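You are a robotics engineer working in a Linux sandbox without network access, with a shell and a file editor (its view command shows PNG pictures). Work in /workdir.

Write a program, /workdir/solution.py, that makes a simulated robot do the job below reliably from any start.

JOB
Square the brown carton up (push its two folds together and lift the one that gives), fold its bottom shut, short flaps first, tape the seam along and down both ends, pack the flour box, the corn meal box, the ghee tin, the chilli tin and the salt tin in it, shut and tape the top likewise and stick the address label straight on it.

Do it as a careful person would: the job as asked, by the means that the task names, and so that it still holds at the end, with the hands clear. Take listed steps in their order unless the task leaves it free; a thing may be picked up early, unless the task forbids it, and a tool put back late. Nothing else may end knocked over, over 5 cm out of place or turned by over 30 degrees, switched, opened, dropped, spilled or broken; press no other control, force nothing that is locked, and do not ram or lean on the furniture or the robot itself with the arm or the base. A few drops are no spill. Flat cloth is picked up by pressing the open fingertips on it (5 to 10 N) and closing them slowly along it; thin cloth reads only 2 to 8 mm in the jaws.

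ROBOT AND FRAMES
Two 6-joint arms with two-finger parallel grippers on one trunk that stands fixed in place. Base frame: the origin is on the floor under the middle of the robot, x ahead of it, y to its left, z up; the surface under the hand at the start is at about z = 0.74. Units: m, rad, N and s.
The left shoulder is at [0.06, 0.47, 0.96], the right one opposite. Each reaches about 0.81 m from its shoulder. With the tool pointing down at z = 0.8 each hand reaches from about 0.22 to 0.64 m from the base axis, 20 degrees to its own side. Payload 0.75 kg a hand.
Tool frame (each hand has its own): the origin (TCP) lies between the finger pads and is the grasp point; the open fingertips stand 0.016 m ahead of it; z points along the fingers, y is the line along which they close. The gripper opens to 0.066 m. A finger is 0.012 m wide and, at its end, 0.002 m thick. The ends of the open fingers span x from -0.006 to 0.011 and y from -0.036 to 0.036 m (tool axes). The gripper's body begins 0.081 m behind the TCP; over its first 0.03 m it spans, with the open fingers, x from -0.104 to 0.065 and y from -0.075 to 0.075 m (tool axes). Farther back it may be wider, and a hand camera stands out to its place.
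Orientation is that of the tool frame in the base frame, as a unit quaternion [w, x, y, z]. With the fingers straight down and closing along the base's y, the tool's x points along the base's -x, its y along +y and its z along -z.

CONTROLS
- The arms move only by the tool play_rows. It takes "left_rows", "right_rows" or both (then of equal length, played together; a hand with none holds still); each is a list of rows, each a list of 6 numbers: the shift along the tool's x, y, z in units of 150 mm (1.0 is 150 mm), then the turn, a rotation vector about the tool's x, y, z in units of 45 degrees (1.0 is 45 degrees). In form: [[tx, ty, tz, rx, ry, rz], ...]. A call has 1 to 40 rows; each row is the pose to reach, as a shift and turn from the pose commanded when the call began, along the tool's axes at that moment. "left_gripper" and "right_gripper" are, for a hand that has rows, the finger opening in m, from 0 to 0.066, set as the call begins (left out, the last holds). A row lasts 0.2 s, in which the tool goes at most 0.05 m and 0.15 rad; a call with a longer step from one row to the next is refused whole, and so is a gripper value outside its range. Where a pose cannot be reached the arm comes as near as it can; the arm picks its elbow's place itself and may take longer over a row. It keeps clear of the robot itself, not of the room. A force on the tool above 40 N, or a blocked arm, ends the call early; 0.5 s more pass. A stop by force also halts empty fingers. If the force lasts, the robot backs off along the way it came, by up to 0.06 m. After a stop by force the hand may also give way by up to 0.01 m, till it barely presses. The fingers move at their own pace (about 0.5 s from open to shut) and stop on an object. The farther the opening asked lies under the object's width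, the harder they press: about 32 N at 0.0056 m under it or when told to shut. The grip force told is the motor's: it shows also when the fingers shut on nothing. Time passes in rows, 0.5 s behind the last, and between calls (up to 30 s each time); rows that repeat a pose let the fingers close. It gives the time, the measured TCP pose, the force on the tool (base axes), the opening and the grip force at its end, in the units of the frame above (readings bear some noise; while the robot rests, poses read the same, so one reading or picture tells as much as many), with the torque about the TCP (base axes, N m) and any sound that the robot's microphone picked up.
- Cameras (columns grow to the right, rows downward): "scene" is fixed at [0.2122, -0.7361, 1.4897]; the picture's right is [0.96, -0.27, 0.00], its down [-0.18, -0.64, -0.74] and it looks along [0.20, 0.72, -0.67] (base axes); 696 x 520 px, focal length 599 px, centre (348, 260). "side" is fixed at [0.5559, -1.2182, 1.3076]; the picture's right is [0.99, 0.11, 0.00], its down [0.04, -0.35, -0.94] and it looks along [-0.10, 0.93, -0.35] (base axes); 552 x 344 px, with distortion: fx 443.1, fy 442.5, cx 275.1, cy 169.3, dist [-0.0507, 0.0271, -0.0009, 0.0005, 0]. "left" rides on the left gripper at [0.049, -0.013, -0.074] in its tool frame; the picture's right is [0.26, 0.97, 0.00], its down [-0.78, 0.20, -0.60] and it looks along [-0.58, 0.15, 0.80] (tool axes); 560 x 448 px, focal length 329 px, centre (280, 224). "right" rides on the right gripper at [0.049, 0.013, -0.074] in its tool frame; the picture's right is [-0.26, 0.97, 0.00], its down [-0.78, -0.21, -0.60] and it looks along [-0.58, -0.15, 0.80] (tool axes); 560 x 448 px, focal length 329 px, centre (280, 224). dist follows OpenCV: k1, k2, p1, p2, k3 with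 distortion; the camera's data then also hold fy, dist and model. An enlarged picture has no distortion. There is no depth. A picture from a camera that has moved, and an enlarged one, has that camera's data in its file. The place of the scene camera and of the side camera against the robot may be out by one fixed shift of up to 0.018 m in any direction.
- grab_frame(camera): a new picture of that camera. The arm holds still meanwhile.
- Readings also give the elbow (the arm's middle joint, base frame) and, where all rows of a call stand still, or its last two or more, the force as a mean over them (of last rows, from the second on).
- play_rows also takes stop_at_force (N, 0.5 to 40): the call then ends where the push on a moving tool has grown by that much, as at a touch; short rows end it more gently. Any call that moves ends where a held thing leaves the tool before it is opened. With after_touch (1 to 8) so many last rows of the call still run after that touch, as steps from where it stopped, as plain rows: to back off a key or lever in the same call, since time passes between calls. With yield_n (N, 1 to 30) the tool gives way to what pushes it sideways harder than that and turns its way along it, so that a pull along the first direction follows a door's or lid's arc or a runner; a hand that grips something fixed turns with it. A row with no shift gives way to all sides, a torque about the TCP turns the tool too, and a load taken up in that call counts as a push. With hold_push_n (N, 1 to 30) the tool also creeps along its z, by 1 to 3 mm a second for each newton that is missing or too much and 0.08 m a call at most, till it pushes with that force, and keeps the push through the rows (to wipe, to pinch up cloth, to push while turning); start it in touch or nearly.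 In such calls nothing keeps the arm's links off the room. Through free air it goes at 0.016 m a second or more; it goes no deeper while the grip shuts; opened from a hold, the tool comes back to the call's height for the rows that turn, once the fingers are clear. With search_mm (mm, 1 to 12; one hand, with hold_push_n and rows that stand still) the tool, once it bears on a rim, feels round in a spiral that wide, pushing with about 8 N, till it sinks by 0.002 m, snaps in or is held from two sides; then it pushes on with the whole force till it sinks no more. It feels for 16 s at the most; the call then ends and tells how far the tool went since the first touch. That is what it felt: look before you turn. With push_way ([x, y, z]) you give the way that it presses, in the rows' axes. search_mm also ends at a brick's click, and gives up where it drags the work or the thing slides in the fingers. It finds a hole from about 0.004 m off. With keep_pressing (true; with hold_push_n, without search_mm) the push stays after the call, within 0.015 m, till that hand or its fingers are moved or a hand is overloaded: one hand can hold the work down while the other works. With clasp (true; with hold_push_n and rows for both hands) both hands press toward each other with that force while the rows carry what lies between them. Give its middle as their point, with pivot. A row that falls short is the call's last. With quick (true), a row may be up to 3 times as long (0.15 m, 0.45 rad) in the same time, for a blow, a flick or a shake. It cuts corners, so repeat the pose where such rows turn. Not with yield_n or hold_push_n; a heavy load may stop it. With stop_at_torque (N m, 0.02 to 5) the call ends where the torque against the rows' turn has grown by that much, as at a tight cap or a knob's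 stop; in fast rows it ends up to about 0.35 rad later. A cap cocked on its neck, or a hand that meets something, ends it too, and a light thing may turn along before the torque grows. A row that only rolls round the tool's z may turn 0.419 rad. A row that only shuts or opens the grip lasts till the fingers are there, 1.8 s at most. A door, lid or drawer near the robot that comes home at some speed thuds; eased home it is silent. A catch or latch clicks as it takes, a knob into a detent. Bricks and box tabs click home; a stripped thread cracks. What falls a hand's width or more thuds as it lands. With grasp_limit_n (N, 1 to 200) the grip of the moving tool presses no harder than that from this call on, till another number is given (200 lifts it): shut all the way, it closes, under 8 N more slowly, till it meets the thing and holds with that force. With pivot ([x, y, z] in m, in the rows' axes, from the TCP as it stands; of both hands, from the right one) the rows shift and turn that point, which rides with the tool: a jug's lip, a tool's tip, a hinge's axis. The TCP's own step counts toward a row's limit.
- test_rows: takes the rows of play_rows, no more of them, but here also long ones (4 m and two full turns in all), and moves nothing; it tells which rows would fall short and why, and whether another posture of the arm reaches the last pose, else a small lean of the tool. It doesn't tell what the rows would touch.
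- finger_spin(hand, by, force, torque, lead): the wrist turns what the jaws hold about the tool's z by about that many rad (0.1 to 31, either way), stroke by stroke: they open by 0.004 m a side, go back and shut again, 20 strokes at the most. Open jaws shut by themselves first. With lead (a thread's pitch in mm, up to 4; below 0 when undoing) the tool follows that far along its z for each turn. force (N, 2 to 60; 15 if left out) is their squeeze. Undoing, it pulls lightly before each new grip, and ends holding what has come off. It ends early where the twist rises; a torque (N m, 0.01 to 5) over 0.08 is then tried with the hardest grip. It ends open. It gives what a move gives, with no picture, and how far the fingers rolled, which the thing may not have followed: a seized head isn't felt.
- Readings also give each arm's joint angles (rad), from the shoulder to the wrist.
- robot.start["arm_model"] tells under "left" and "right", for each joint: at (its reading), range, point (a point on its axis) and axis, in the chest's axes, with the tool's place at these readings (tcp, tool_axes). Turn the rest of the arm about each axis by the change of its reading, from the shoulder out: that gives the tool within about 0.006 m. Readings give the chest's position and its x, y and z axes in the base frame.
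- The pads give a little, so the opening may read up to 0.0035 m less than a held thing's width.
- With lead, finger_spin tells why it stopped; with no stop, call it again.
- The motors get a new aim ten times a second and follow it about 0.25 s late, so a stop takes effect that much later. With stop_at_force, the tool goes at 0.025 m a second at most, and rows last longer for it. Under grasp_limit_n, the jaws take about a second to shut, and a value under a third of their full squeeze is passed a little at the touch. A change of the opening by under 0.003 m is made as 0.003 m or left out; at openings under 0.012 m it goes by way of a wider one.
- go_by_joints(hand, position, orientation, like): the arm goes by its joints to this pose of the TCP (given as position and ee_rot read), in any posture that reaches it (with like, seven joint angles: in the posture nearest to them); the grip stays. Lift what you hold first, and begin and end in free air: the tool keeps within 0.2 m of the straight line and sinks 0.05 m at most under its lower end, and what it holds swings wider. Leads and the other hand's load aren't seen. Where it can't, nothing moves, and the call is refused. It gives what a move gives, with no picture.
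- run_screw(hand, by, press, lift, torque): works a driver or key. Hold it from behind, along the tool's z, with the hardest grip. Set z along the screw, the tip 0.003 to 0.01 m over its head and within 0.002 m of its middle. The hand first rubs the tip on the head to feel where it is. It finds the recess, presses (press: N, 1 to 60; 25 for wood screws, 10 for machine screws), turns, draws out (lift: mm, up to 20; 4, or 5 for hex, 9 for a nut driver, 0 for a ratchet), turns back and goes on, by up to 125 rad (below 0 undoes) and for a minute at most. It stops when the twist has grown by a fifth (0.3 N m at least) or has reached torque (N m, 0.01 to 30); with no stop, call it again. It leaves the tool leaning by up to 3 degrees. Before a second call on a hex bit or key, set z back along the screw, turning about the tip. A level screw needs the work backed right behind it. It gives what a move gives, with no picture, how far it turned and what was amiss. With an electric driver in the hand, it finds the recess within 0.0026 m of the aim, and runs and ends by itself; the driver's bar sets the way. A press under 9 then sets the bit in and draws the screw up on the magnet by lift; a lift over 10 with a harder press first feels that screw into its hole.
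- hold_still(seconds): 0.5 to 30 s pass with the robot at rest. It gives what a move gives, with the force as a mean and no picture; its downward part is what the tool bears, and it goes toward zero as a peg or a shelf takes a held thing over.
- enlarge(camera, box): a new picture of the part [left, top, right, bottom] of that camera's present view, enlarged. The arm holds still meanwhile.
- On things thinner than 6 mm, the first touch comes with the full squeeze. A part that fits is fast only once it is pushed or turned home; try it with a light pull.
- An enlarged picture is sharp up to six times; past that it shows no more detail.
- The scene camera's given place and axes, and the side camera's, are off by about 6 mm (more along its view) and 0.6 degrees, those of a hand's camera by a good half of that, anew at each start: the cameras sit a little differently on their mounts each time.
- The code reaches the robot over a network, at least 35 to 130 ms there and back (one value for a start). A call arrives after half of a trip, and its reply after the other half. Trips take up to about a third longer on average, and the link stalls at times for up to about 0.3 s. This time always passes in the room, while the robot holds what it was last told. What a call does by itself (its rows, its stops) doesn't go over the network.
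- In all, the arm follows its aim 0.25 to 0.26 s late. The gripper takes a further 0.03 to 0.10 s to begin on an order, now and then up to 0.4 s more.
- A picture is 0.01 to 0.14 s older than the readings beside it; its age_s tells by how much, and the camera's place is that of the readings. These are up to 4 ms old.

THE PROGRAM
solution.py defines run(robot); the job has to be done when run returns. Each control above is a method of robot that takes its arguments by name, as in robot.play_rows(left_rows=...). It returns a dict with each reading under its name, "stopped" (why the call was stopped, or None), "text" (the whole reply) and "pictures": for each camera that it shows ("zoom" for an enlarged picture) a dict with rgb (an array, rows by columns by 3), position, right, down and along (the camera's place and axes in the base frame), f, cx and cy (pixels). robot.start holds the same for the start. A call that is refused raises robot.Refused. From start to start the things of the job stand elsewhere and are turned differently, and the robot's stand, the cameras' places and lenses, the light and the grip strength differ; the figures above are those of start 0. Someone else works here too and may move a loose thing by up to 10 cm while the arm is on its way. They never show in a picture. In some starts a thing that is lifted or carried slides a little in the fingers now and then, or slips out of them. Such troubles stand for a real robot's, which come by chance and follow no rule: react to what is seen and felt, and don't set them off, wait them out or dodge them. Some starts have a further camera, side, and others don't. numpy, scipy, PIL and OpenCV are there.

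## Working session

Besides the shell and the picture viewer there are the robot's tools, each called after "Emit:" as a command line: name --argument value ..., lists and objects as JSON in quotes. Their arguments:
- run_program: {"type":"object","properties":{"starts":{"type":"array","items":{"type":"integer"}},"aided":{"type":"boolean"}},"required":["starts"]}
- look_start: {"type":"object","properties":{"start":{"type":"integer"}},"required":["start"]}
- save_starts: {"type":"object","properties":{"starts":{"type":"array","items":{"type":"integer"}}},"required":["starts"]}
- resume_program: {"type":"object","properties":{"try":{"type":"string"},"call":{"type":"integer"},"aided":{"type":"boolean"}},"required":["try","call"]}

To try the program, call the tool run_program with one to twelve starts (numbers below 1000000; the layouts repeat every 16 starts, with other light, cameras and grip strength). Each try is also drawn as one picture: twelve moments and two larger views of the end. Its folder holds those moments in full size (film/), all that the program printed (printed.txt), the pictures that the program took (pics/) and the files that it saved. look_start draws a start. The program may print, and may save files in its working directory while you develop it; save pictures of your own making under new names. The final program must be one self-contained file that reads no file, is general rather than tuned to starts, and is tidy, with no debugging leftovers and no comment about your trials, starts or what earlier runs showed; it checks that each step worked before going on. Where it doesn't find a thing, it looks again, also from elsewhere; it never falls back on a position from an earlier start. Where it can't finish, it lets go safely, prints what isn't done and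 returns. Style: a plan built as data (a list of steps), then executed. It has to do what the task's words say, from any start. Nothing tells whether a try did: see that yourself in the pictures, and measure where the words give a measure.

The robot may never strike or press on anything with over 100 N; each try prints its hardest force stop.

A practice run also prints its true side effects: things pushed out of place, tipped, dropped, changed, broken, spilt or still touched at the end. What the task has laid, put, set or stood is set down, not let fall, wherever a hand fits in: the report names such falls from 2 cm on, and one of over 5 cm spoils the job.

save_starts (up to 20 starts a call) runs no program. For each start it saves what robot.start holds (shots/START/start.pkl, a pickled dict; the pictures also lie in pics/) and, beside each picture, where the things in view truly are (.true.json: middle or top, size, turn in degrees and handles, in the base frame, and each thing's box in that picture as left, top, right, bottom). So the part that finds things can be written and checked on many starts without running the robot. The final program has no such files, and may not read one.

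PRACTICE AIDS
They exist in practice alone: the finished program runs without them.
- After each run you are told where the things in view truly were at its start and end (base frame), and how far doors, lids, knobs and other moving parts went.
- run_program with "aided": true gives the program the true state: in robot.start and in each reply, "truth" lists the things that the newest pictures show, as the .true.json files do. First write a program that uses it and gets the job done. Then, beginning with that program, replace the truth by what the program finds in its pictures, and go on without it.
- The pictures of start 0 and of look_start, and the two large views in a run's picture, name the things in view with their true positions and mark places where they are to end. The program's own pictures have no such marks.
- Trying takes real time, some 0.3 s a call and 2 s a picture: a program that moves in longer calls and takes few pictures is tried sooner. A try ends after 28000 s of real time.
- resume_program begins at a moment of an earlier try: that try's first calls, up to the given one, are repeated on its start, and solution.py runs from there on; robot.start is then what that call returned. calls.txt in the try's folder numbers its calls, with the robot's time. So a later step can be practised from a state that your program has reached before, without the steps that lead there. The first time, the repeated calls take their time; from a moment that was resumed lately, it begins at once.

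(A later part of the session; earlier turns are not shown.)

```bash
cd /workdir/dev/old && for f in dbg.py s1.py s2.py e12.py e13.py; do echo "#### $f"; cat $f; done
```

```text
#### dbg.py

# ---------------------------------------------------------------- development aids
import builtins, traceback, pickle, json, time
np.set_printoptions(precision=4, suppress=True, linewidth=200)
_logf = []
def print(*a, **k):
    if not _logf: _logf.append(open("log.txt", "w"))
    builtins.print(*a, file=_logf[0], flush=True)
def mm(v):
    return np.round(np.asarray(v) * 1000).astype(int).tolist()
def truth(b):
    return {t["name"]: t for t in b.last.get("truth", [])}
def state(b, tag=""):
    T = truth(b); out = []
    for n, t in T.items():
        if n == "brown carton": out.append(f"C{mm(t['centre'])} y{t['yaw']:.0f} t{t['tilt']}")
        elif "carton" in n and "now" in t:
            w = n.split()[2:]
            if w[0] == "back" and w[1] == "wall": continue
            out.append((w[0][0].upper() + ("" if w[1] == "wall" else w[1][0])) + f"={t['now']:.0f}")
        elif "tape" in n and "gun" not in n: out.append(str(t))
    print("   ", tag, " ".join(sorted(out)))
    return T
def wall(b):
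    T = truth(b); w = [T[n]["now"] for n in ("brown carton left wall", "brown carton right wall") if n in T]
    return w[0] if w else None
def brief(b, tag="", arms="LR"):
    s = str(tag)
    for a in [getattr(b, c) for c in arms]:
        s += f" {a.name[0].upper()} tip={mm(a.tips)} lag={mm(a.lag)} F={np.round(a.force).astype(int).tolist()} g={a.gap*1000:.1f}"
    print(s.replace(", ", ","), b.last.get("stopped") or "")
    for k in b.last:
        if k not in ("stopped","text","clock","truth","pictures","chest position","chest axes","arm_model","heard") and not k.startswith(("left_","right_","stop")) and "joints allow" not in k and "times" not in k:
            print("  NOTE", k, b.last[k])
def ok(a, Ts, q=None):
    q = a.q if q is None else q
    bad = []
    for i, T in enumerate([Ts] if isinstance(Ts, np.ndarray) else Ts):
        q, e = a.ik(T, q)
        if e > 1e-3: bad.append((i, round(e, 3)))
    if bad: print("UNREACH", a.name, bad, np.round(q, 2))
    return q
FIXED = {}
def dproj(P, p):
    d = np.asarray(p) - P["position"]
    return np.stack([P["cx"] + P["f"] * (d @ P["right"]) / (d @ P["along"]), P["cy"] + P["f"] * (d @ P["down"]) / (d @ P["along"])], -1)
def snap(b, cam, p=None, r=0.2):
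    if p is None: return b.robot.grab_frame(camera=cam)["pictures"][cam]
    if cam not in FIXED:
        FIXED[cam] = b.robot.start.get("pictures", {}).get(cam) or b.robot.grab_frame(camera=cam)["pictures"][cam]
    P = FIXED[cam]
    u = dproj(P, p); k = P["f"] * r / ((np.asarray(p) - P["position"]) @ P["along"])
    H, W = P["rgb"].shape[:2]
    return b.robot.enlarge(camera=cam, box=[int(v) for v in (max(0,u[0] - k * W / H), max(0,u[1] - k), min(W,u[0] + k * W / H), min(H,u[1] + k))])["pictures"]["zoom"]
def both(b, p, r=0.2):
    snap(b, "scene", p, r); snap(b, "side", p, r)
def sync(b):
    for a in b.arms: b.swing(a, a.T.copy())
def tframe(b):
    c = truth(b)["brown carton"]; o = np.array(c["centre"]); o[2] = TABLE
    ex = heading(rad(c["yaw"]))
    return o, ex, np.cross(UP, ex)
def run(robot):
    if "arm_model" not in robot.start:
        robot.start["arm_model"] = ARM_MODEL
    b = Bot(robot)
    b.memo = {}
    if hasattr(robot, "dry"): robot.bot = b
    import glob
    if globals().get("RESUME"):
        f = open(glob.glob(f"/workdir/runs/{RESUME:03d}_*/states.pkl")[0], "rb"); S = []
        while True:
            try: S.append(pickle.load(f))
            except EOFError: break
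        c, arms, b.memo = min(S, key=lambda s: abs(s[0] - robot.start["clock"]))
        print("resumed at", c, robot.start["clock"])
        for a, d in zip(b.arms, arms): a.__dict__.update(d); a.read(robot.start)
    out = open("states.pkl", "wb")
    def keep(fn):
        def g(*a, **k):
            r = fn(*a, **k)
            pickle.dump((b.last["clock"], [x.__dict__ for x in b.arms], b.memo), out); out.flush()
            return r
        return g
    b.move = keep(b.move)
    took = b.took
    def took2(r):
        if r.get("heard"): print("      heard", r["heard"], r["clock"])
        if r.get("stopped"): print("      STOPPED", r["stopped"][:90], r["clock"])
        return took(r)
    b.took = took2
    try:
        main(b)
    except Exception:
        print(traceback.format_exc()); builtins.print("EXC", traceback.format_exc()[-300:])
ARM_MODEL = {'left': {'at': [0.33563, -0.41207, 0.0, 1.99997, -0.00122, 1.56748, 0.33441], 'range': [[-3.05433, 3.05433], [-1.81514, 1.22173], [0.0, 0.0], [0.03491, 3.10669], [-3.05433, 3.05433], [-1.8326, 2.19911], [-3.05433, 3.05433]], 'point': [[0.06, 0.47, -0.048], [0.06, 0.47, 0.0], [0.06, 0.47, 0.0], [-0.0019, 0.4916, 0.2987], [0.1869, 0.4257, 0.2953], [0.2813, 0.3928, 0.2936], [0.28, 0.3934, 0.1889]], 'axis': [[0.0, 0.0, -1.0], [0.3294, 0.9442, 0.0], [0.0, 0.0, 0.0], [0.3294, 0.9442, 0.0], [-0.9441, 0.3293, 0.0172], [0.3294, 0.9442, 0.0012], [0.0128, -0.0057, 0.9999]], 'slides': [False, False, False, False, False, False, False], 'tcp': [0.2788, 0.3939, 0.0939], 'tool_axes': [[-0.9999, 0.0005, 0.012], [0.0006, 1.0, 0.0057], [-0.012, 0.0057, -0.9999]]}, 'right': {'at': [1.16867, 0.96377, 0.0, 0.3927, 0.00157, 1.80415, 1.16501], 'range': [[-3.05433, 3.05433], [-1.81514, 1.22173], [0.0, 0.0], [0.03491, 3.10669], [-3.05433, 3.05433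], [-1.8326, 2.19911], [-3.05433, 3.05433]], 'point': [[0.06, -0.47, -0.0481], [0.06, -0.47, 0.0], [0.06, -0.47, 0.0], [0.1697, -0.212, 0.1222], [0.2462, -0.0322, 0.1647], [0.2845, 0.0578, 0.186], [0.2836, 0.056, 0.0813]], 'axis': [[0.0, 0.0, 1.0], [-0.9202, 0.3914, 0.0], [0.0, 0.0, 0.0], [-0.9202, 0.3914, 0.0], [0.3825, 0.8992, 0.2126], [-0.9203, 0.3911, 0.0015], [-0.0088, -0.0169, -0.9998]], 'slides': [False, False, False, False, False, False, False], 'tcp': [0.2828, 0.0544, -0.0137], 'tool_axes': [[-1.0, -0.003, 0.0081], [-0.0032, 0.9999, -0.0169], [-0.008, -0.0169, -0.9998]]}}
CAM = {"left": pose([0.049, -0.013, -0.074], axes([-0.58, 0.15, 0.80], x=[0.26, 0.97, 0])),
       "right": pose([0.049, 0.013, -0.074], axes([-0.58, -0.15, 0.80], x=[-0.26, 0.97, 0]))}
def look_pose(name, eye, target, down):
    z = unit(np.array(target, float) - eye)
    return pose(eye, axes(z, y=down)) @ inv(CAM[name])
#### s1.py

def rep(b, tag, o):
    L, R = b.L, b.R
    c = truth(b).get("brown carton")
    print(tag, "th", wall(b), "C", c and (mm(c["centre"]), c["yaw"], c["tilt"]), "tips", mm(L.tips - o), mm(R.tips - o), "lag", mm(L.lag), mm(R.lag), "F", round(np.linalg.norm(L.force)), round(np.linalg.norm(R.force)), b.last["stopped"] or "")

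def open_up(b):
    o, ex, ey = tframe(b); L, R = b.L, b.R
    left = lambda d, z=0.003, t=14: tip(o + (-0.110 + d) * ex + z * UP, axes(slant(t, ex), x=-ex))
    right = lambda d, z=0.003, t=24: tip(o + (0.260 - d) * ex + z * UP, axes(slant(t, -ex), x=ex))
    b.move({L: [left(-0.012, 0.09), left(-0.012, 0.04)], R: [right(-0.012, 0.09), right(-0.012, 0.04)]}, grips={L: 0.04, R: 0.04})
    b.move({L: left(-0.012), R: right(-0.012)}, step=0.015)
    b.move({L: left(0), R: right(0)}, pushes={L: 5 * ex, R: -5 * ex - 2 * UP}, step=0.008)
    z = 0.012
    for f in (9, 11, 13, 15, 18):
        d = (o + 0.26 * ex - R.tips) @ ex
        z += np.clip(0.024 - (R.tips[2] - TABLE), 0, 0.012)
        b.move({L: left(0), R: right(d, z)}, pushes={L: f * ex, R: -f * ex}, step=0.008); rep(b, f"f{f}", o)
        if wall(b) > 6: break
    else:
        return False
    adv = lambda th: 0.15 * (1 - math.cos(rad(min(th, 90)))) * np.interp(th, [25, 60], [0, 1]) * 0.95
    arc = lambda th: right(0.15 * (1 - math.cos(rad(th))) + 0.002 - adv(th), 0.15 * math.sin(rad(th)) - np.interp(th, [25, 90], [0.004, 0.020]), np.interp(th, [25, 70], [24, 36]))
    for ths, f in (([25], 10), ([35, 45], 5), ([58, 70, 80, 92], 4)):
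        b.move({L: [left(adv(th), np.interp(th, [25, 35, 88], [0.004, 0.008, 0.016]), np.interp(th, [35, 88], [14, 48])) for th in ths], R: [arc(th) for th in ths]}, pushes={L: f * ex, R: -f * ex}, step=0.01); rep(b, f"to{ths[-1]}", o)
    w = 0.05
    def straddle(p, u, t):
        """lower fingertip at p, the other one along u from it"""
        u = unit(u); z = slant(t, -ex)
        return tip(p + w / 2 * u, axes(z - u * (z @ u), y=u))
    def corner(th):
        a = rad(th); d = math.cos(a) * ex + math.sin(a) * UP
        E = o + (0.105 + adv(90)) * ex + 0.0036 * UP + 0.15 * d + 0.0036 * (math.sin(a) * ex + UP) + 0.004 * UP
        t = np.interp(th, [100, 150], [36, 15])
        u = math.sin(rad(t)) * UP - math.cos(rad(t)) * ex
        return straddle(E - w * math.sin(rad(t)) / math.sin(a) * d, u, t), d
    p = at(R.aim, [0, 0, TIP]) + 0.02 * ey
    print("y axis", R.aim[:3, 1], ey)
    sgn = np.sign(R.aim[:3, 1] @ -ey)
    fix = (lambda T: T) if sgn > 0 else (lambda T: T @ pose([0, 0, 0], rotm(UP, math.pi)))
    b.move({R: [fix(straddle(p, u, 36)) for u in (-ey + 0.3 * UP + 0.05 * ex, -ey + 1.0 * UP, -0.5 * ey + 0.75 * UP - 0.5 * ex, 0.68 * UP - 0.75 * ex)]}, grips={R: w}, pushes={R: -4 * ex}, step=0.008, turn=0.08); rep(b, "rolled", o)
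    o2 = o + 0.02 * ey
    cor = lambda th: shifted(fix(corner(th)[0]), 0.02 * ey)
    b.move({R: cor(94)}, pushes={R: -4 * ex - 8 * UP}, rest=1); rep(b, "press", o)
    b.move({L: [shifted(L.aim, -0.03 * ex + 0.04 * UP), shifted(L.aim, -0.14 * ex + 0.2 * UP)]}); rep(b, "left off", o)
    if wall(b) < 80: return False
    top = 137
    b.move({R: [cor(th) for th in np.linspace(94, top, 6)]}, pushes={R: -3 * corner(top)[1] - 4 * UP}, step=0.008); rep(b, f"top{top}", o)
    b.took(b.robot.hold_still(seconds=8))
    b.move({R: [cor(th) for th in np.linspace(top, 94, 6)]}, pushes={R: -3 * UP}, step=0.008); rep(b, "back", o)
    b.move({R: [shifted(R.aim, 0.04 * ex + 0.012 * UP), shifted(R.aim, 0.07 * ex + 0.07 * UP)]}, step=0.012); rep(b, "free", o)
    return True

def clasp_turn(b, c, u, goal, goal_u, angle, lift, swing=-25, spot=(0, 0.02), tilt=32):
    """c: middle between the short walls; u: level axis toward the left wall; turn about u by angle"""
    L, R = b.L, b.R
    def hands(C, d):
        out = {}
        for arm in b.arms:
            s = arm.side
            T = tip([0, s * (0.112 + d), 0], axes(slant(90 - tilt, -s * Y), x=-UP))
            out[arm] = C @ shifted(swung(T, np.zeros(3), Y, rad(swing)), [spot[0], 0, spot[1]])
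        return out
    def frame(p, v, a):
        return pose(p, np.column_stack([np.cross(v, UP), v, UP]) @ rotm(Y, a))
    C0 = frame(c, u, 0)
    path = [frame(c + (goal - c) * s + (lift - (c + (goal - c) * s)[2]) * k * UP, unit(u + (goal_u - u) * s), angle * s) for s, k in ((0, 0.5), (0.15, 0.85), (0.35, 1), (0.6, 1), (0.85, 1), (1, 0.7), (1, 0))]
    far = hands(C0, 0.035)
    for arm in b.arms: b.ready(arm, [shifted(far[arm], 0.12 * UP), far[arm]] + [hands(C, 0)[arm] for C in path])
    b.move(far, grips={L: 0.042, R: 0.042}); rep(b, "beside", c)
    P = {L: -6 * u, R: 6 * u}
    b.move(hands(C0, 0.0), pushes=P, step=0.01); rep(b, "clasp", c)
    b.move({arm: [hands(C, 0.0)[arm] for C in path[:4]] for arm in b.arms}, pushes=P, step=0.015, turn=0.08); rep(b, "half", c)
    both(b, c + 0.08 * UP, 0.25)
    P = {L: -6 * goal_u, R: 6 * goal_u}
    b.move({arm: [hands(C, 0.0)[arm] for C in path[4:]] for arm in b.arms}, pushes=P, step=0.012, turn=0.08); rep(b, "down", c)
    b.move(hands(path[-1], 0.015), step=0.006); rep(b, "loose", c)
    far = hands(path[-1], 0.05)
    b.move({arm: [far[arm], shifted(far[arm], 0.08 * UP + arm.side * 0.03 * goal_u)] for arm in b.arms}); rep(b, "off", c)
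#### s2.py

def true_box(b):
    t = truth(b)["brown carton inside"]
    return np.array([t["top"][0], t["top"][1], TABLE]), rad(t["yaw"])
def box_frame(b, near):
    c, yaw = true_box(b)
    return level(c, near + wrap(yaw - near, math.pi))
def carry(b, B, goal, rim):
    """B: x along the seam; the left hand takes the long flap on its -y side"""
    L = b.L
    H = tip([0, -0.077, rim + 0.077 - 0.03], axes(slant(35, -X), y=-Y))
    path = [shifted(blend(B, goal, s), 0.012 * UP) @ H for s in (0, 0.25, 0.5, 0.75, 1)]
    over = shifted(B @ H, 0.06 * UP)
    b.ready(L, [over, B @ H] + path)
    b.move({L: B @ H}, grips={L: 0.05}, step=0.02)
    b.move({}, grips={L: 0}, rest=3); brief(b, "pinch", "L"); state(b)
    b.move({L: path}, step=0.02); brief(b, "carried", "L"); state(b)
    b.move({L: goal @ H}, step=0.01)
    b.move({}, grips={L: 0.03}, rest=2)
    b.move({L: shifted(goal @ H, 0.06 * UP)}); state(b, "set")
def fold_long(b, B, rim):
    def flap(arm, a, r, t, off=0.005):
        s = -arm.side; a = rad(a)
        d = math.cos(a) * UP - s * math.sin(a) * Y; n = math.sin(a) * UP + s * math.cos(a) * Y
        return B @ tip(rim * UP + s * 0.075 * Y + r * d + off * n, axes(slant(t, -s * Y), x=s * Y))
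    R_ = lambda a: np.interp(a, [0, 30, 90], [0.064, 0.064, 0.05])
    for arm in b.arms: b.ready(arm, [shifted(flap(arm, 0, 0.06, 50, 0.035), 0.05 * UP)] + [flap(arm, a, R_(a), 50) for a in (0, 45, 90)])
    b.move({arm: flap(arm, 0, 0.064, 50, 0.03) for arm in b.arms}, grips={b.L: 0.05, b.R: 0.05})
    f = {arm: 0.0 for arm in b.arms}
    for a, more in ((0, 1), (8, 4), (16, 1), (25, 0), (35, 0), (48, 0), (62, 0), (76, 0), (90, 0)):
        n = {arm: B[:3, :3] @ (arm.side * math.cos(rad(a)) * Y - math.sin(rad(a)) * UP) for arm in b.arms}
        b.move({arm: flap(arm, a, R_(a), 50) for arm in b.arms}, pushes={arm: (f[arm] + more) * n[arm] for arm in b.arms}, step=0.012)
        for arm in b.arms: f[arm] = np.clip(f[arm] + more + 0.8 * (arm.lag @ n[arm]) / arm.give(n[arm]), 0, 14)
        brief(b, f"{a} f={f[b.L]:.1f} {f[b.R]:.1f}"); state(b)
    b.move({}, pushes={arm: -8 * UP for arm in b.arms}, rest=3); brief(b); state(b, "90")
    both(b, at(B, rim * UP), 0.18)
    b.move({arm: [flap(arm, 60, 0.05, 50), flap(arm, 30, 0.06, 50, 0.02), shifted(flap(arm, 0, 0.06, 50, 0.035), 0.05 * UP)] for arm in b.arms}, step=0.02); state(b, "off")
ROLLER = np.array([0.141, -0.050, 0.0])
def gun_at(B, s, z, phi):
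    phi = rad(phi)
    x = -math.cos(phi) * UP - math.sin(phi) * X
    y = -math.cos(phi) * X + math.sin(phi) * UP
    R = np.column_stack([x, y, np.cross(x, y)])
    return B @ pose(np.array([s, 0, z]) - R @ ROLLER, R)
def grip_on_gun(be, x):
    return tip([x, -0.0167, -0.026], axes(slant(be, X), y=-Y))
def gun_in_hand(b, H):
    T = truth(b).get("red tape gun")
    if T is None: print("   gun unseen"); return
    G = b.R.T @ inv(H)
    d = G[:3, :3].T @ (np.array(T["centre"]) - G[:3, 3]); e = G[:3, :3].T @ (np.array(T["handles"][0]) - at(G, [-0.0937, -0.0167, 0]))
    print("   gun off: centre", mm(d), "handle", mm(e), "tilt", T["tilt"], "expected", round(deg(math.acos(G[2, 2]))), "gap", b.R.gap)
def take_gun(b, G, then):
    R = b.R
    T = G @ grip_on_gun(30, -0.040)
    b.ready(R, [shifted(T, 0.2 * UP), backed(T, 0.05), T])
    b.move({R: backed(T, 0.05)}, grips={R: 0.05}); b.move({R: T}, step=0.01); brief(b, "at", "R")
    b.move({}, grips={R: 0}, rest=5); brief(b, "shut", "R"); gun_in_hand(b, grip_on_gun(30, -0.040))
    true_grip(b)
    hold_gun(R, grip_on_gun(46, -0.038))
    b.move({R: shifted(T, 0.28 * UP)}); brief(b, "lift", "R"); true_grip(b)
    print("room", R.room(R.q_aim, then))

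def true_grip(b):
    """tool pose in the gun's frame, from the truth"""
    T = truth(b)["red tape gun"]; Ti = inv(b.R.T)
    c, h = at(Ti, T["centre"]), at(Ti, T["handles"][0])
    d = unit(c - h); y = -Y
    x = unit(d - y * (d @ y)); lean = math.asin(d @ y) - math.atan2(0.0167, 0.0937)
    R = np.column_stack([x, y, np.cross(x, y)]) @ rotm(UP, lean)
    H = inv(pose(c, R))
    print("   grip: tips", mm(at(H, [0, 0, TIP])), "beta", round(deg(math.asin(H[0, 2])), 1), "lean", round(deg(lean), 1), "gap", b.R.gap)
    return H

def hold_gun(R, H):
    R.hold(4.0, at(inv(H), [0.025, 0, -0.004]), at(inv(H), ROLLER))
#### e12.py
def box(b):
    T = truth(b); l = np.array(T["brown carton left wall"]["centre"]); r = np.array(T["brown carton right wall"]["centre"])
    c = (l + r) / 2; u = l - r; u[2] = 0
    return c, unit(u)
def main(b):
    sync(b); L, R = b.L, b.R
    b.took(b.robot.hold_still(seconds=0.5))
    c, u = box(b); print(c, u)
    hz = 0.866 + 0.0465
    def flap(arm, a, r, t, off=0.006):
        s = arm.side; a = rad(a)
        d = math.cos(a) * UP - s * math.sin(a) * u; n = math.sin(a) * UP + s * math.cos(a) * u
        H = np.array([c[0], c[1], hz]) + s * 0.105 * u
        return tip(H + r * d + off * n, axes(slant(t, -s * u), y=u))
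    for arm in b.arms: b.ready(arm, [shifted(flap(arm, 0, 0.06, 35, 0.03), 0.05 * UP), flap(arm, 0, 0.06, 35), flap(arm, 130, 0.035, 15)])
    b.move({arm: flap(arm, 0, 0.06, 35, 0.03) for arm in b.arms}, grips={L: 0, R: 0}); state(b, "beside")
    for aa in ([0, 20, 40], [60, 75, 90], [105, 120], [135]):
        b.move({arm: [flap(arm, a, np.interp(a, [0, 90, 130], [0.06, 0.05, 0.04]), np.interp(a, [0, 60, 120], [35, 30, 15])) for a in aa] for arm in b.arms}, step=0.01); brief(b); state(b, str(aa[-1]))
    both(b, c + 0.08 * UP, 0.2)
    b.took(b.robot.hold_still(seconds=8)); state(b, "held")
    b.move({arm: [flap(arm, 90, 0.04, 15), flap(arm, 90, 0.04, 15, 0.10)] for arm in b.arms}, step=0.015); state(b, "off")
    for t in (2, 10, 20):
        b.took(b.robot.hold_still(seconds=t)); state(b, f"+{t}")
    both(b, c + 0.08 * UP, 0.2)
#### e13.py
def box(b):
    T = truth(b); l = np.array(T["brown carton left wall"]["centre"]); r = np.array(T["brown carton right wall"]["centre"])
    c = (l + r) / 2; u = l - r; u[2] = 0
    return c, unit(u)
def main(b):
    sync(b); L, R = b.L, b.R
    b.took(b.robot.hold_still(seconds=0.5))
    c, u = box(b); print(c, u)
    hz = 0.866 + 0.0465
    def flap(arm, a, r, t, off=0.004):
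        s = arm.side; a = rad(a)
        d = math.cos(a) * UP - s * math.sin(a) * u; n = math.sin(a) * UP + s * math.cos(a) * u
        H = np.array([c[0], c[1], hz]) + s * 0.105 * u
        return tip(H + r * d + off * n, axes(slant(t, -s * u), y=u))
    for top, hold in ((150, 10), (150, 30), (165, 30)):
        b.move({arm: [flap(arm, a, np.interp(a, [90, 130], [0.045, 0.04]), np.interp(a, [90, 130], [15, 8])) for a in (70, 90, 110, 130, top)] for arm in b.arms}, pushes={arm: 2 * arm.side * u - 2 * UP for arm in b.arms}, step=0.01); brief(b); state(b, f"at {top}")
        b.took(b.robot.hold_still(seconds=hold)); state(b, f"held {hold}")
        b.move({arm: [flap(arm, 120, 0.04, 10), flap(arm, 90, 0.04, 15), flap(arm, 90, 0.04, 15, 0.04)] for arm in b.arms}, step=0.015); state(b, "off")
    b.move({arm: flap(arm, 90, 0.04, 15, 0.12) for arm in b.arms})
    both(b, c + 0.08 * UP, 0.2)
```

```bash
cd /workdir/dev/old && for f in s4.py s5.py e21.py e22.py e39.py e40.py; do echo "#### $f"; cat $f; done
```

```text
#### s4.py

def top_hand(arm, kind, a):
    """Outward normal, hinge distance, sideways offset and hand orientation for a top flap at angle a."""
    if kind == "long":
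        o = -arm.side * Y
        return o, 0.075, 0.032 * arm.side * X, axes(slant(np.interp(a, [-12, 20, 70], [0, 20, 28]), -o), x=o)
    o = arm.side * X
    if arm.side > 0:
        return o, 0.105, -0.01 * Y, axes(slant(np.interp(a, [-12, 10, 120], [5, 25, 15]), -X), x=-Y)
    return o, 0.105, -0.01 * Y, axes(unit(slant(22, -Y) + 0.1 * X), x=Y)
def on_flap(B, rim, arm, kind, a, off=0.005):
    o, h, aside, R = top_hand(arm, kind, a); t = rad(a)
    if a > 0:
        r = np.interp(a, [30, 90], [0.062, 0.05 if kind == "long" else 0.045])
        p = rim * UP + h * o + r * (math.cos(t) * UP - math.sin(t) * o) + off * (math.sin(t) * UP + math.cos(t) * o)
    else:
        p = (rim + 0.077 * math.cos(t) - 0.016) * UP + (h - 0.077 * math.sin(t) + off + 0.003) * o
    return B @ tip(p + aside, R)
def in_flap(B, rim, arm, kind, a, off=0.004):
    o, h, aside, R = top_hand(arm, kind, 20); t = rad(a)
    if kind == "long":
        R = axes(slant(25, -o) - 0.15 * X * (arm.side > 0), x=o)
        off += max(0, 0.017 * math.tan(rad(25 + a)))
    r = np.interp(-a, [90, 125], [0.06, 0.055])
    return B @ tip(rim * UP + h * o + r * (math.cos(t) * UP - math.sin(t) * o) - off * (math.sin(t) * UP + math.cos(t) * o) + aside, R)
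def splay2(b, B, rim, kind, upto):
    P = lambda arm, a, off=0.004: in_flap(B, rim, arm, kind, a, off)
    def normal(arm, a):
        t = rad(min(a, -25 if kind == "long" else -20)); return B[:3, :3] @ (math.sin(t) * UP + math.cos(t) * top_hand(arm, kind, 0)[0])
    for arm in b.arms: b.ready(arm, [shifted(P(arm, 0, 0.028), 0.06 * UP)] + [P(arm, a) for a in (0, -45, -90, upto)])
    g = 0.05 if kind == "long" else 0
    b.move({arm: P(arm, 0, 0.028) for arm in b.arms}, grips={b.L: g, b.R: g})
    follow(b, [(-a, m) for a, m in ((0, 1), (8, 3), (16, 1), (25, 0), (35, 0), (48, 0), (62, 0), (76, 0), (90, 0), (102, 0), (114, 0), (125, 0)) if a <= -upto], P, normal)
    b.move({arm: [P(arm, -80), P(arm, -50, 0.015), shifted(P(arm, -40, 0.02), 0.08 * UP)] for arm in b.arms}, step=0.02); state(b, "off")
def item(b, name):
    t = truth(b)[name]
    return level([*t["centre"][:2], TABLE], rad(t["yaw"]))
GOODS = {"flour box": (0.054, 0.042), "corn meal box": (0.054, 0.042), "ghee tin": (0.054, 0.042), "chilli tin": (0.046, 0.036), "salt tin": (0.046, 0.036)}

def pack(b, name, s, y, z, turn, lean):
    L = b.L; w, h = GOODS[name]
    H = tip([0, 0, h - 0.019], axes(slant(lean, -X), x=X))
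    def frame():
        I = item(b, name); p = I[:3, 3]
        out = math.atan2(p[1] - 0.47, p[0] - 0.06)
        yaw = math.atan2(I[1, 1], I[0, 1]) if "box" in name else out
        return level(p, out + wrap(yaw - out, math.pi) + math.pi)
    for attempt in range(3):
        I = frame()
        b.ready(L, [shifted(I @ H, 0.10 * UP), I @ H, shifted(I @ H, 0.2 * UP)])
        b.move({L: shifted(I @ H, 0.045 * UP)}, grips={L: 0.066})
        if apart(I, frame())[0] > 0.004: print("moved"); continue
        b.settle(L)
        b.move({L: I @ H}, step=0.01); brief(b, "at", "L")
        b.move({}, grips={L: 0}, rest=4, grasp_limit_n=15); brief(b, "shut", "L"); print(b.last["left_gripper_force"])
        b.move({L: shifted(I @ H, 0.03 * UP)}, step=0.01)
        if not b.last["stopped"]: b.move({L: shifted(I @ H, 0.2 * UP)})
        brief(b, "up", "L")
        if L.gap > w - 0.005 and not b.last["stopped"]: break
        b.took(b.robot.hold_still(seconds=1)); print(truth(b).get(name))
    t = truth(b).get(name); print(t and (mm(at(inv(L.T @ inv(H)), t["centre"])), t["yaw"], t["tilt"]))
    B = box_frame(b, rad(150))
    goal = B @ level([s, y, z], rad(turn))
    L.trim = np.zeros(3)
    print("room", L.room(L.q_aim, [shifted(goal @ H, 0.2 * UP), goal @ H]))
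    b.move({L: [shifted(goal @ H, 0.2 * UP), shifted(goal @ H, (0.12 - z) * UP)]}); b.settle(L)
    b.move({L: shifted(goal @ H, 0.004 * UP)}, step=0.012); brief(b, "in", "L"); state(b)
    t = truth(b).get(name); print(t and (mm(at(inv(B), t["centre"])), round(deg(wrap(rad(t["yaw"]) - math.atan2(B[1, 1], B[0, 1]), math.pi))), t["tilt"]))
    b.move({}, grips={L: L.gap + 0.009}, rest=2)
    b.move({L: shifted(goal @ H, 0.05 * UP)}, step=0.015); b.move({L: shifted(goal @ H, 0.2 * UP)}); state(b)
    t = truth(b).get(name); print(t and (mm(at(inv(B), t["centre"])), round(deg(wrap(rad(t["yaw"]) - math.atan2(B[1, 1], B[0, 1]), math.pi))), t["tilt"]))
def true_box(b):
    cs, ys = [], []
    for n, t in truth(b).items():
        if "carton" in n and "flap" in n and abs(t["axis"][2]) < 0.3:
            p, a = np.array(t["pivot"]), unit(t["axis"])
            lo = 0.866 if b.memo.get("inverted") else 0.79
            inward = np.cross(a, UP if p[2] > lo else -UP); short = "left" in n or "right" in n
            cs.append(p + (0.105 if short else 0.075) * inward)
            if not short: ys.append(math.atan2(a[1], a[0]))
    if "brown carton" in truth(b): ys = [rad(truth(b)["brown carton"]["yaw"])]
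    if not cs or not ys: return b.memo["box"]
    c = np.mean(cs, 0); c[2] = TABLE
    b.memo["box"] = c, ys[0]
    return c, ys[0]
def presser(B, rim, s, z, lean=53, off=20, y=-0.012):
    return B @ tip([s, y, rim + z], axes(slant(lean, -X * math.cos(rad(off)) + Y * math.sin(rad(off))), x=Y * math.cos(rad(off)) + X * math.sin(rad(off))))
def follow(b, stages, pose_of, normal_of, most=14, arms=None, f=None):
    arms = arms or b.arms
    f = f or {arm: 0.0 for arm in arms}
    for a, more in stages:
        n = {arm: normal_of(arm, a) for arm in arms}
        b.move({arm: pose_of(arm, a) for arm in arms}, pushes={arm: (f[arm] + more) * n[arm] for arm in arms}, step=0.012)
        if b.last["stopped"]: break
        for arm in arms: f[arm] = np.clip(f[arm] + more + 0.8 * (arm.lag @ n[arm]) / arm.give(n[arm]), 0, most)
        print(a, [f"{f[arm]:.1f} {mm(arm.lag)}" for arm in arms], end=""); state(b)
    return f
def shut_top(b):
    L, R = b.L, b.R
    B = box_frame(b, rad(150)); rim = 0.099
    def normal(kind):
        return lambda arm, a: B[:3, :3] @ -(math.cos(rad(max(a, 0))) * top_hand(arm, kind, 0)[0] + math.sin(rad(max(a, 0))) * UP)
    P = lambda arm, a, off=0.005: on_flap(B, rim, arm, "short", a, off)
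    for arm in b.arms: b.ready(arm, [shifted(P(arm, -53, 0.025), 0.06 * UP)] + [P(arm, a) for a in (-53, 0, 45, 95)])
    b.move({arm: P(arm, -53, 0.025) for arm in b.arms}, grips={L: 0, R: 0})
    f = follow(b, ((-50, 0), (-36, 1), (-22, 1), (-8, 1), (4, 0), (16, 0), (28, 0), (40, 0), (52, 0), (64, 0), (77, 0), (90, 0), (97, 0)), P, normal("short"))
    follow(b, ((110, 0), (125, 0)), P, normal("short"), arms=[R], f=f)
    b.took(b.robot.hold_still(seconds=10))
    b.move({arm: [P(arm, 80), P(arm, 50, 0.015), shifted(P(arm, 40, 0.02), 0.08 * UP)] for arm in b.arms}, step=0.02); state(b, "off")
    B = box_frame(b, rad(150))
    Q = lambda arm, a, off=0.005: on_flap(B, 0.1025, arm, "long", a, off)
    b.move({R: shifted(Q(R, -58, 0.03), 0.12 * UP)})
    b.ready(R, [shifted(Q(R, -58, 0.025), 0.06 * UP)] + [Q(R, a) for a in (-58, 0, 45, 90)])
    off = deg(math.atan2(B[1, 0], B[0, 0])) - 146
    H = lambda s, z: presser(B, rim, s, z, 46, off, -0.055)
    b.ready(L, [H(-0.046, 0.1), H(-0.046, 0.04), H(-0.046, -0.02)])
    b.move({L: H(-0.046, 0.052)}); b.settle(L)
    for s, z, f in ((-0.046, 0.025, 2), (-0.046, 0.01, 5), (-0.048, -0.004, 7), (-0.05, -0.010, 9)):
        b.move({L: H(s, z)}, pushes={L: -f * UP}, step=0.01); brief(b, "press", "L"); state(b)
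    both(b, at(B, rim * UP), 0.18)
    b.move({R: Q(R, -58, 0.025)}, grips={R: 0.04})
    f = follow(b, ((-50, 0), (-36, 1), (-22, 1), (-8, 1), (4, 0), (14, 0), (24, 0), (33, 0), (42, 0)), Q, normal("long"), arms=[R])
    both(b, at(B, rim * UP), 0.18)
    b.move({L: [shifted(H(-0.05, 0.02), -0.005 * B[:3, 1]), shifted(H(-0.05, 0.12), -0.04 * B[:3, 1])]}, step=0.015); state(b, "left off")
    follow(b, ((52, 0), (63, 0), (75, 0), (90, 0)), Q, normal("long"), arms=[R], f=f)
    b.move({}, pushes={R: -12 * UP})
    b.ready(L, [shifted(Q(L, -58, 0.025), 0.06 * UP)] + [Q(L, a) for a in (-58, 0, 45, 90)])
    b.move({L: Q(L, -58, 0.025)}, grips={L: 0.04})
    follow(b, ((-50, 0), (-36, 1), (-22, 1), (-8, 1), (4, 0), (16, 0), (28, 0), (40, 0), (52, 0), (64, 0), (77, 0), (90, 0), (90, 0)), Q, normal("long"), arms=[L])
    both(b, at(B, rim * UP), 0.18)
    b.move({arm: [Q(arm, 60), Q(arm, 30, 0.02), shifted(Q(arm, 20, 0.035), 0.05 * UP)] for arm in b.arms}, step=0.02); state(b, "off")
#### s5.py

def shift_box(b, B, goal):
    hand = lambda arm, C, d, z=0.065: C @ tip([0, -arm.side * (0.0786 + d), z], axes(slant(30, arm.side * Y), x=-arm.side * Y))
    path = [blend(B, goal, s) for s in (0.33, 0.66, 1)]
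    for arm in b.arms: b.ready(arm, [hand(arm, B, 0.035, 0.16), hand(arm, B, 0.02)] + [hand(arm, C, 0) for C in path])
    b.move({arm: hand(arm, B, 0.02) for arm in b.arms}, grips={b.L: 0.066, b.R: 0.066}); b.settle(*b.arms)
    b.move({arm: hand(arm, B, 0.003) for arm in b.arms}, pushes={arm: arm.side * 5 * B[:3, 1] for arm in b.arms}, step=0.01); state(b, "clasp")
    b.move({arm: [hand(arm, C, 0.003) for C in path] for arm in b.arms}, pushes={arm: arm.side * 5 * goal[:3, 1] for arm in b.arms}, step=0.01, turn=0.05); state(b, "there"); brief(b)
    b.move({arm: hand(arm, goal, 0.02) for arm in b.arms}, step=0.008)
    b.move({arm: hand(arm, goal, 0.035, 0.2) for arm in b.arms}); state(b, "off")
def tape(b, G, top, pn=48):
    L, R = b.L, b.R
    B = box_frame(b, rad(150)); lead = B[:3, 0]
    H = grip_on_gun(46, -0.038)
    then = [gun_at(B, s, top + z, p) @ H for s, z, p in ((-0.15, 0.05, 15), (-0.14, -0.06, 2), (-0.11, 0.02, 15), (0.1, 0.016, 30), (0.12, -0.065, pn))]
    take_gun(b, G, then)
    H = true_grip(b); hold_gun(R, H)
    press = lambda z, s=0.035: B @ tip([s, 0, top + z], axes(slant(20, -X), x=X))
    b.ready(L, [press(0.09), press(0)])
    b.move({L: press(0.065)}, grips={L: 0.066}); b.settle(L)
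    b.move({L: press(0.013)}, pushes={L: -8 * UP}, step=0.01); brief(b, "press", "L"); state(b)
    b.move({L: press(0.013)}, grips={L: 0.035}, pushes={L: -8 * UP}, rest=1)
    b.move({L: press(0.004)}, pushes={L: -18 * UP}, step=0.01, rest=1); brief(b, "press", "L"); state(b)
    B = box_frame(b, rad(150)); lead = B[:3, 0]
    def go(pts, push, tag, **k):
        b.move({R: [gun_at(B, s, top + z, phi) @ H for s, z, phi in pts]}, pushes={R: push}, step=k.pop("step", 0.008), **k)
        print(tag, pts[-1], mm(at(inv(B), at(R.T @ inv(H), ROLLER)) - top * UP), b.last["stopped"] or "", end=""); state(b)
    go([(-0.16, 0.06, 12)], 0 * UP, "over", step=0.03); H = true_grip(b); hold_gun(R, H)
    go([(-0.15, -0.02, 4), (-0.14, -0.055, 2)], 0 * UP, "beside", step=0.02); b.settle(R)
    go([(-0.125, -0.06, 2)], 4 * lead, "wall")
    go([(-0.125, -0.004, 5)], 4 * lead + 2 * UP, "edge")
    go([(-0.125, 0.01, 10), (-0.118, 0.022, 15)], 1 * lead + 3 * UP, "edge")
    go([(-0.105, 0.022, 16), (-0.095, 0.016, 16)], 1 * lead - 3 * UP, "top")
    go([(-0.045, 0.016, 12)], -7 * UP, "top")
    b.move({L: press(0.01)}, rest=1)
    b.move({L: [press(0.03, 0.06), press(0.07, 0.12), shifted(press(0.08, 0.12), -0.16 * B[:3, 1])]}); state(b, "off")
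    side = lambda z, s=0.0: B @ tip([s, -0.05, top + z], axes(slant(48, Y), x=-Y))
    b.ready(L, [shifted(side(0.05), -0.04 * B[:3, 1]), side(0)])
    b.move({L: side(0.025)}, grips={L: 0.05})
    b.move({L: side(0.004)}, pushes={L: -14 * UP}, step=0.01); state(b, "side")
    for s, phi in ((0.0, 16), (0.03, 20), (0.06, 24), (0.10, 30)): go([(s, 0.016, phi)], -7 * UP, "top")
    go([(0.115, 0.014, 36), (0.128, 0.010, pn - 6)], -3.5 * UP, "edge")
    go([(0.126, -0.004, pn)], -1 * UP - 2 * lead, "edge")
    go([(0.120, -0.006, pn)], -1 * UP - 6 * lead, "edge")
    for z in (-0.025, -0.045, -0.065): go([(0.120, z, pn)], -1 * UP - 6 * lead, "wall")
    both(b, at(B, [0.11, 0, top]), 0.15)
    go([(0.14, -0.06, pn)], 0 * UP, "off")
    b.move({R: [shifted(R.aim, 0.13 * B[:3, 1] + 0.02 * UP), shifted(R.aim, 0.2 * B[:3, 1] + 0.15 * UP)]}, step=0.02); state(b, "away")
    b.move({L: side(0.01)}); b.move({L: [side(0.05), shifted(side(0.08), 0.1 * Y)]}); state(b)
    H = true_grip(b); hold_gun(R, H); R.trim = np.zeros(3)
    b.move({R: [shifted(G @ H, 0.25 * UP - 0.03 * Y), shifted(G @ H, 0.04 * UP)]}); b.settle(R)
    b.move({R: shifted(G @ H, 0.002 * UP)}, step=0.008)
    R.hold(None); b.move({R: G @ H}, rest=1)
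    b.move({}, grips={R: 0.045}, rest=2)
    b.move({R: [backed(R.aim, 0.06), shifted(backed(R.aim, 0.08), 0.15 * UP)]}); print(truth(b).get("red tape gun"))
#### e21.py
RESUME = 50
def frames(b, tag):
    T = truth(b); c = T.get("brown carton"); i = T.get("brown carton inside")
    print(tag, c and (mm(c["centre"]), c["yaw"], c["tilt"]), i and (mm(i["top"]), i["yaw"]), "L", mm(b.L.lag), "R", mm(b.R.lag), "gap", b.L.gap, b.R.gap)
def main(b):
    L, R = b.L, b.R
    B, H = b.memo["B"], b.memo["H"]; lead = B[:3, 0]; top = 0.1788
    side = lambda z, s=0.0: B @ tip([s, -0.05, top + z], axes(slant(48, Y), x=-Y))
    b.move({L: side(0.01)}); b.move({L: [side(0.05), shifted(side(0.08), 0.1 * Y)]})
    H = true_grip(b); hold_gun(R, H)
    G = level([0.506, -0.183, 0.769], rad(-1))
    b.move({R: [shifted(G @ H, 0.25 * UP - 0.03 * Y), shifted(G @ H, 0.04 * UP)]}); brief(b, "over", "R")
    b.move({R: shifted(G @ H, 0.002 * UP)}, step=0.008); brief(b, "down", "R"); print(truth(b).get("red tape gun"))
    R.hold(None); b.move({R: G @ H}, rest=1); print(truth(b).get("red tape gun"))
    b.move({}, grips={R: 0.045}, rest=2); print(truth(b).get("red tape gun"))
    b.move({R: [backed(R.aim, 0.06), shifted(backed(R.aim, 0.08), 0.15 * UP)]}); print(truth(b).get("red tape gun"))
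    B = box_frame(b, rad(150))
    spot = np.array([0.035, 0, 0.145])
    def hands(C, d):
        return {arm: C @ shifted(swung(tip([0, -arm.side * (0.0786 + d), 0], axes(slant(87, arm.side * Y), x=-UP)), np.zeros(3), Y, rad(45)), spot) for arm in b.arms}
    mid = np.array([0, 0, 0.1])
    def C(a, h): return B @ swung(pose(-mid + h * UP), h * UP, Y, -rad(a))
    path = [C(0, 0.1), C(0, 0.125), C(20, 0.15), C(45, 0.16), C(70, 0.15), C(90, 0.125), C(90, 0.1086)]
    far = hands(B, 0.035)
    for arm in b.arms: b.ready(arm, [shifted(far[arm], 0.10 * UP), far[arm]] + [hands(c, 0)[arm] for c in path])
    b.move(far, grips={L: 0.042, R: 0.042}); frames(b, "beside")
    P = {arm: arm.side * 6 * B[:3, 1] for arm in b.arms}
    b.move(hands(B, 0), pushes=P, step=0.01); frames(b, "clasp")
    b.move({arm: [hands(c, 0)[arm] for c in path[:4]] for arm in b.arms}, pushes=P, step=0.015, turn=0.08); frames(b, "half")
    both(b, at(B, 0.12 * UP), 0.25)
    b.move({arm: [hands(c, 0)[arm] for c in path[4:]] for arm in b.arms}, pushes=P, step=0.012, turn=0.08); frames(b, "down")
    b.move(hands(path[-1], 0.015), step=0.006); frames(b, "loose")
    far = hands(path[-1], 0.04)
    b.move({arm: [far[arm], shifted(far[arm], 0.17 * UP)] for arm in b.arms}); frames(b, "off")
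    b.swing(R, R.park, R.q_park)
    both(b, at(B, 0.12 * UP), 0.25)
    E = path[-1]; print("expected inside", mm(at(E, [0, 0, 0.171])))
    # pinch the upper short flap: in the bottom-up frame it hangs at x=+0.105, z 0..0.077
    Hh = tip([0.105, 0, 0.03], axes(UP * math.cos(rad(20)) + Y * math.sin(rad(20)), y=X))
    if (E @ Hh)[1, 0] > 0: Hh = Hh @ level([0, 0, 0], math.pi)
    goal = level([0.385, 0.0, TABLE], rad(150)) @ pose([0, 0, 0.1788], rotm(Y, math.pi))
    def between(s):
        M = blend(E @ pose(mid), goal @ pose(mid), s) @ pose(-mid)
        low = min(at(M, [x, 0, z])[2] for x in (-0.109, 0.109) for z in (0, 0.179))
        return shifted(M, (TABLE + 0.015 - low) * UP)
    path = [between(s) @ Hh for s in np.linspace(0, 1, 7)] + [goal @ Hh]
    b.ready(L, [backed(E @ Hh, 0.06), E @ Hh] + path)
    b.move({L: E @ Hh}, grips={L: 0.05}, step=0.015)
    b.move({}, grips={L: 0}, rest=3); frames(b, "pinch")
    b.move({L: path[:4]}, step=0.015, turn=0.08); frames(b, "half"); both(b, at(B, 0.12 * UP), 0.25)
    b.move({L: path[4:]}, step=0.012, turn=0.08); frames(b, "down")
    b.move({}, grips={L: 0.03}, rest=2)
    b.move({L: backed(L.aim, 0.07)}); frames(b, "set"); state(b); both(b, at(B, 0.12 * UP), 0.25)
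#### e22.py
RESUME = 52
def frames(b, tag):
    T = truth(b); c = T.get("brown carton"); i = T.get("brown carton inside")
    print(tag, c and (mm(c["centre"]), c["yaw"], c["tilt"]), i and (mm(i["top"]), i["yaw"]), "L", mm(b.L.lag), "R", mm(b.R.lag), "gap", b.L.gap, b.R.gap)
def state(b, tag=""):
    T = truth(b); out = []
    for n, t in T.items():
        if n == "brown carton": out.append(f"C{mm(t['centre'])} y{t['yaw']:.0f} t{t['tilt']}")
        elif "top flap" in n: out.append(n.split()[2][0].upper() + f"t={t['now']:.0f}")
    print("   ", tag, " ".join(sorted(out)))
def splay(b, B, rim, upto):
    def flap(arm, a, r, t, off=0.004):
        s = -arm.side; a = rad(a)
        d = math.cos(a) * UP + s * math.sin(a) * Y; n = math.sin(a) * UP - s * math.cos(a) * Y
        return B @ tip(rim * UP + s * 0.075 * Y + r * d + off * n, axes(slant(t, -s * Y), x=s * Y))
    t = 38
    off = lambda a: 0.004 + max(0, 0.017 * math.tan(rad(t - a)))
    for arm in b.arms: b.ready(arm, [shifted(flap(arm, 0, 0.06, t, 0.03), 0.06 * UP)] + [flap(arm, a, 0.06, t) for a in (0, 45, 90)])
    b.move({arm: flap(arm, 0, 0.06, t, 0.028) for arm in b.arms}, grips={b.L: 0.05, b.R: 0.05})
    f = {arm: 0.0 for arm in b.arms}
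    for a, more in ((0, 1), (8, 3), (16, 1), (25, 0), (35, 0), (48, 0), (62, 0), (76, 0), (90, 0), (105, 0)):
        if a > upto: break
        n = {arm: B[:3, :3] @ (-arm.side * math.cos(rad(max(a, t))) * Y - math.sin(rad(max(a, t))) * UP) for arm in b.arms}
        b.move({arm: flap(arm, a, 0.06, t, off(a)) for arm in b.arms}, pushes={arm: (f[arm] + more) * n[arm] for arm in b.arms}, step=0.012)
        for arm in b.arms: f[arm] = np.clip(f[arm] + more + 0.8 * (arm.lag @ n[arm]) / arm.give(n[arm]), 0, 14)
        print(f"{a} f={f[b.L]:.1f} {f[b.R]:.1f}", mm(b.L.lag), mm(b.R.lag)); state(b)
    both(b, at(B, rim * UP), 0.2)
    b.move({arm: [flap(arm, 60, 0.06, t), flap(arm, 30, 0.06, t, 0.02), shifted(flap(arm, 20, 0.06, t, 0.02), 0.08 * UP)] for arm in b.arms}, step=0.02); state(b, "off")
def main(b):
    L, R = b.L, b.R
    b.took(b.robot.hold_still(seconds=0.5))
    b.swing(L, L.park, L.q_park)
    mid = np.array([0, 0, 0.1])
    E = level([0.37, 0.01, TABLE], rad(150)) @ swung(pose(-mid + 0.1086 * UP), 0.1086 * UP, Y, -rad(90))
    E = shifted(E, np.array([0.326, 0.025, 0.955]) - at(E, [0.105, 0, 0.04]))
    Hh = tip([0.105, 0, 0.03], axes(UP * math.cos(rad(35)) - Y * math.sin(rad(35)), y=-X))
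    goal = level([0.385, 0.01, TABLE], rad(150)) @ pose([0, 0, 0.1788], rotm(Y, math.pi))
    def between(s):
        M = blend(E @ pose(mid), goal @ pose(mid), s) @ pose(-mid)
        low = min(at(M, [x, 0, z])[2] for x in (-0.109, 0.109) for z in (0, 0.179))
        return shifted(M, (TABLE + 0.02 - low) * UP)
    path = [between(s) @ Hh for s in np.linspace(0, 1, 7)] + [goal @ Hh]
    b.ready(R, [backed(E @ Hh, 0.07), E @ Hh] + path)
    b.move({R: E @ Hh}, grips={R: 0.05}, step=0.015)
    b.move({}, grips={R: 0}, rest=3); frames(b, "pinch")
    b.move({R: path[:4]}, step=0.015, turn=0.08); frames(b, "half"); both(b, at(goal, 0.06 * UP), 0.25)
    b.move({R: path[4:7]}, step=0.012, turn=0.08); frames(b, "over"); state(b)
    b.move({R: path[7]}, step=0.008, turn=0.08); frames(b, "down")
    b.move({}, grips={R: 0.03}, rest=2)
    b.move({R: backed(R.aim, 0.07)}); frames(b, "set"); state(b)
    for n, t in truth(b).items():
        if "carton" in n: print(t)
    B = box_frame(b, rad(150)); print(B[:3, 3])
    b.memo["B"] = B
    splay(b, B, 0.1025, 90)
    both(b, at(B, 0.1 * UP), 0.2)
#### e39.py
RESUME = 68
def lab(b, tag, B=None):
    t = truth(b).get("address label")
    brief(b, tag, "R")
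    if t: print("    label", mm(t["centre"] if B is None else at(inv(B), t["centre"])), t["yaw"], t["tilt"], t["foot_top_z"], "in hand", mm(at(inv(b.R.T), t["centre"])))
def main(b):
    L, R = b.L, b.R
    b.took(b.robot.hold_still(seconds=0.5))
    b.ready(L, [L.park])
    B = box_frame(b, rad(150)); top = 0.105
    F = level([0.438, -0.37, 0.815], rad(26))
    H = tip([-0.057 + 0.010, 0, 0.0], axes(slant(52, X), y=-UP))
    b.ready(R, [shifted(F @ H, 0.10 * UP), shifted(F @ H, -0.03 * F[:3, 0]), F @ H])
    print(np.round(R.q, 1), np.round(R.q_aim, 1))
    b.move({R: backed(F @ H, 0.03)}, grips={R: 0.035}); b.settle(R)
    b.move({R: F @ H}, step=0.01); lab(b, "at")
    b.move({}, grips={R: 0}, rest=4); lab(b, "shut")
    b.move({R: shifted(F @ H, 0.03 * UP + 0.005 * F[:3, 0])}, step=0.005); lab(b, "lift")
    b.move({R: shifted(F @ H, 0.16 * UP + 0.02 * F[:3, 0])}, step=0.01); lab(b, "up")
    far = -0.057
    def hand(a, lean=48, z=0.0):
        return B @ tip([far + 0.104 * math.cos(rad(a)), 0.034, top + 0.104 * math.sin(rad(a)) + z], axes(slant(lean, -X), y=-UP))
    way = [hand(50, z=0.05), hand(50), hand(25), hand(0, z=0.004)]
    R.trim = np.zeros(3)
    print(R.room(R.q_aim, way), [(round(R.room(q, way), 2), np.round(q, 1).tolist()) for q in R.postures(way[0])], np.round(R.q, 1))
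    b.ready(R, way); print(np.round(R.q, 1), np.round(R.q_aim, 1))
    look = lambda: snap(b, "side", at(B, [0, 0.03, top + 0.03]), 0.11)
    b.move({R: hand(50, z=0.02)}); b.settle(R); lab(b, "over", B); look()
    for a in (50, 38, 25, 12):
        b.move({R: hand(a)}, step=0.008); lab(b, a, B)
        if a in (38,): look()
    b.move({R: hand(0, z=0.004)}, pushes={R: -2 * UP}, step=0.008); lab(b, 0, B); look()
    b.move({R: shifted(R.aim, 0.002 * UP)}, grips={R: 0.012}, rest=2); lab(b, "open", B); look()
    b.move({R: shifted(R.aim, 0.03 * B[:3, 0] + 0.006 * UP)}, step=0.006); lab(b, "back", B); look()
    b.move({R: shifted(R.aim, 0.02 * B[:3, 0] + 0.06 * UP)}); lab(b, "off", B); look()
#### e40.py
def main(b):
    L, R = b.L, b.R
    o, ex, ey = tframe(b); c = o + 0.075 * ex
    out = []; rng = np.random.default_rng(1)
    T0 = truth(b)
    for arm in (R, L):
        n = 0
        for tries in range(400):
            az = rng.uniform(-math.pi, math.pi); el = rng.uniform(0, 0.6); d = rng.uniform(0.33, 0.42)
            eye = c + d * (math.cos(el) * UP + math.sin(el) * heading(az))
            if eye[0] > c[0] + 0.05: continue
            T = look_pose(arm.name, eye, c, heading(rng.uniform(-2.2, 2.2)))
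            T = swung(T, eye, T[:3, :3] @ CAM[arm.name][:3, 0], -0.2)
            if at(T, HAND)[:, 2].min() < 0.86 or at(T, HAND)[:, 0].max() > c[0] + 0.15 or at(T, HAND)[:, 0].min() < 0.16: continue
            Q = [q for q in arm.postures(T) if arm.room(q, [T]) > 0.2 and q[2] > 0.7 and q[2] < 2.5]
            if not Q: continue
            b.ready(arm, [T])
            r = b.robot.grab_frame(camera=arm.name)
            out.append((arm.name, arm.q.copy(), arm.T.copy(), r["pictures"][arm.name], r.get("truth")))
            n += 1
            if n >= 12: break
        b.ready(arm, [arm.park])
        if arm is R: pass
    pickle.dump((T0, b.robot.start["arm_model"], out), open("views.pkl", "wb"))
def main(b, inner=main):
    for arm in b.arms: b.ready(arm, [arm.park])
    b.move({}, grips={b.L: 0.066, b.R: 0.066}); b.move({b.L: shifted(b.L.aim, [0, 0.12, 0])}); b.move({b.R: shifted(b.R.aim, [0, -0.0, 0])})
    inner(b)
```

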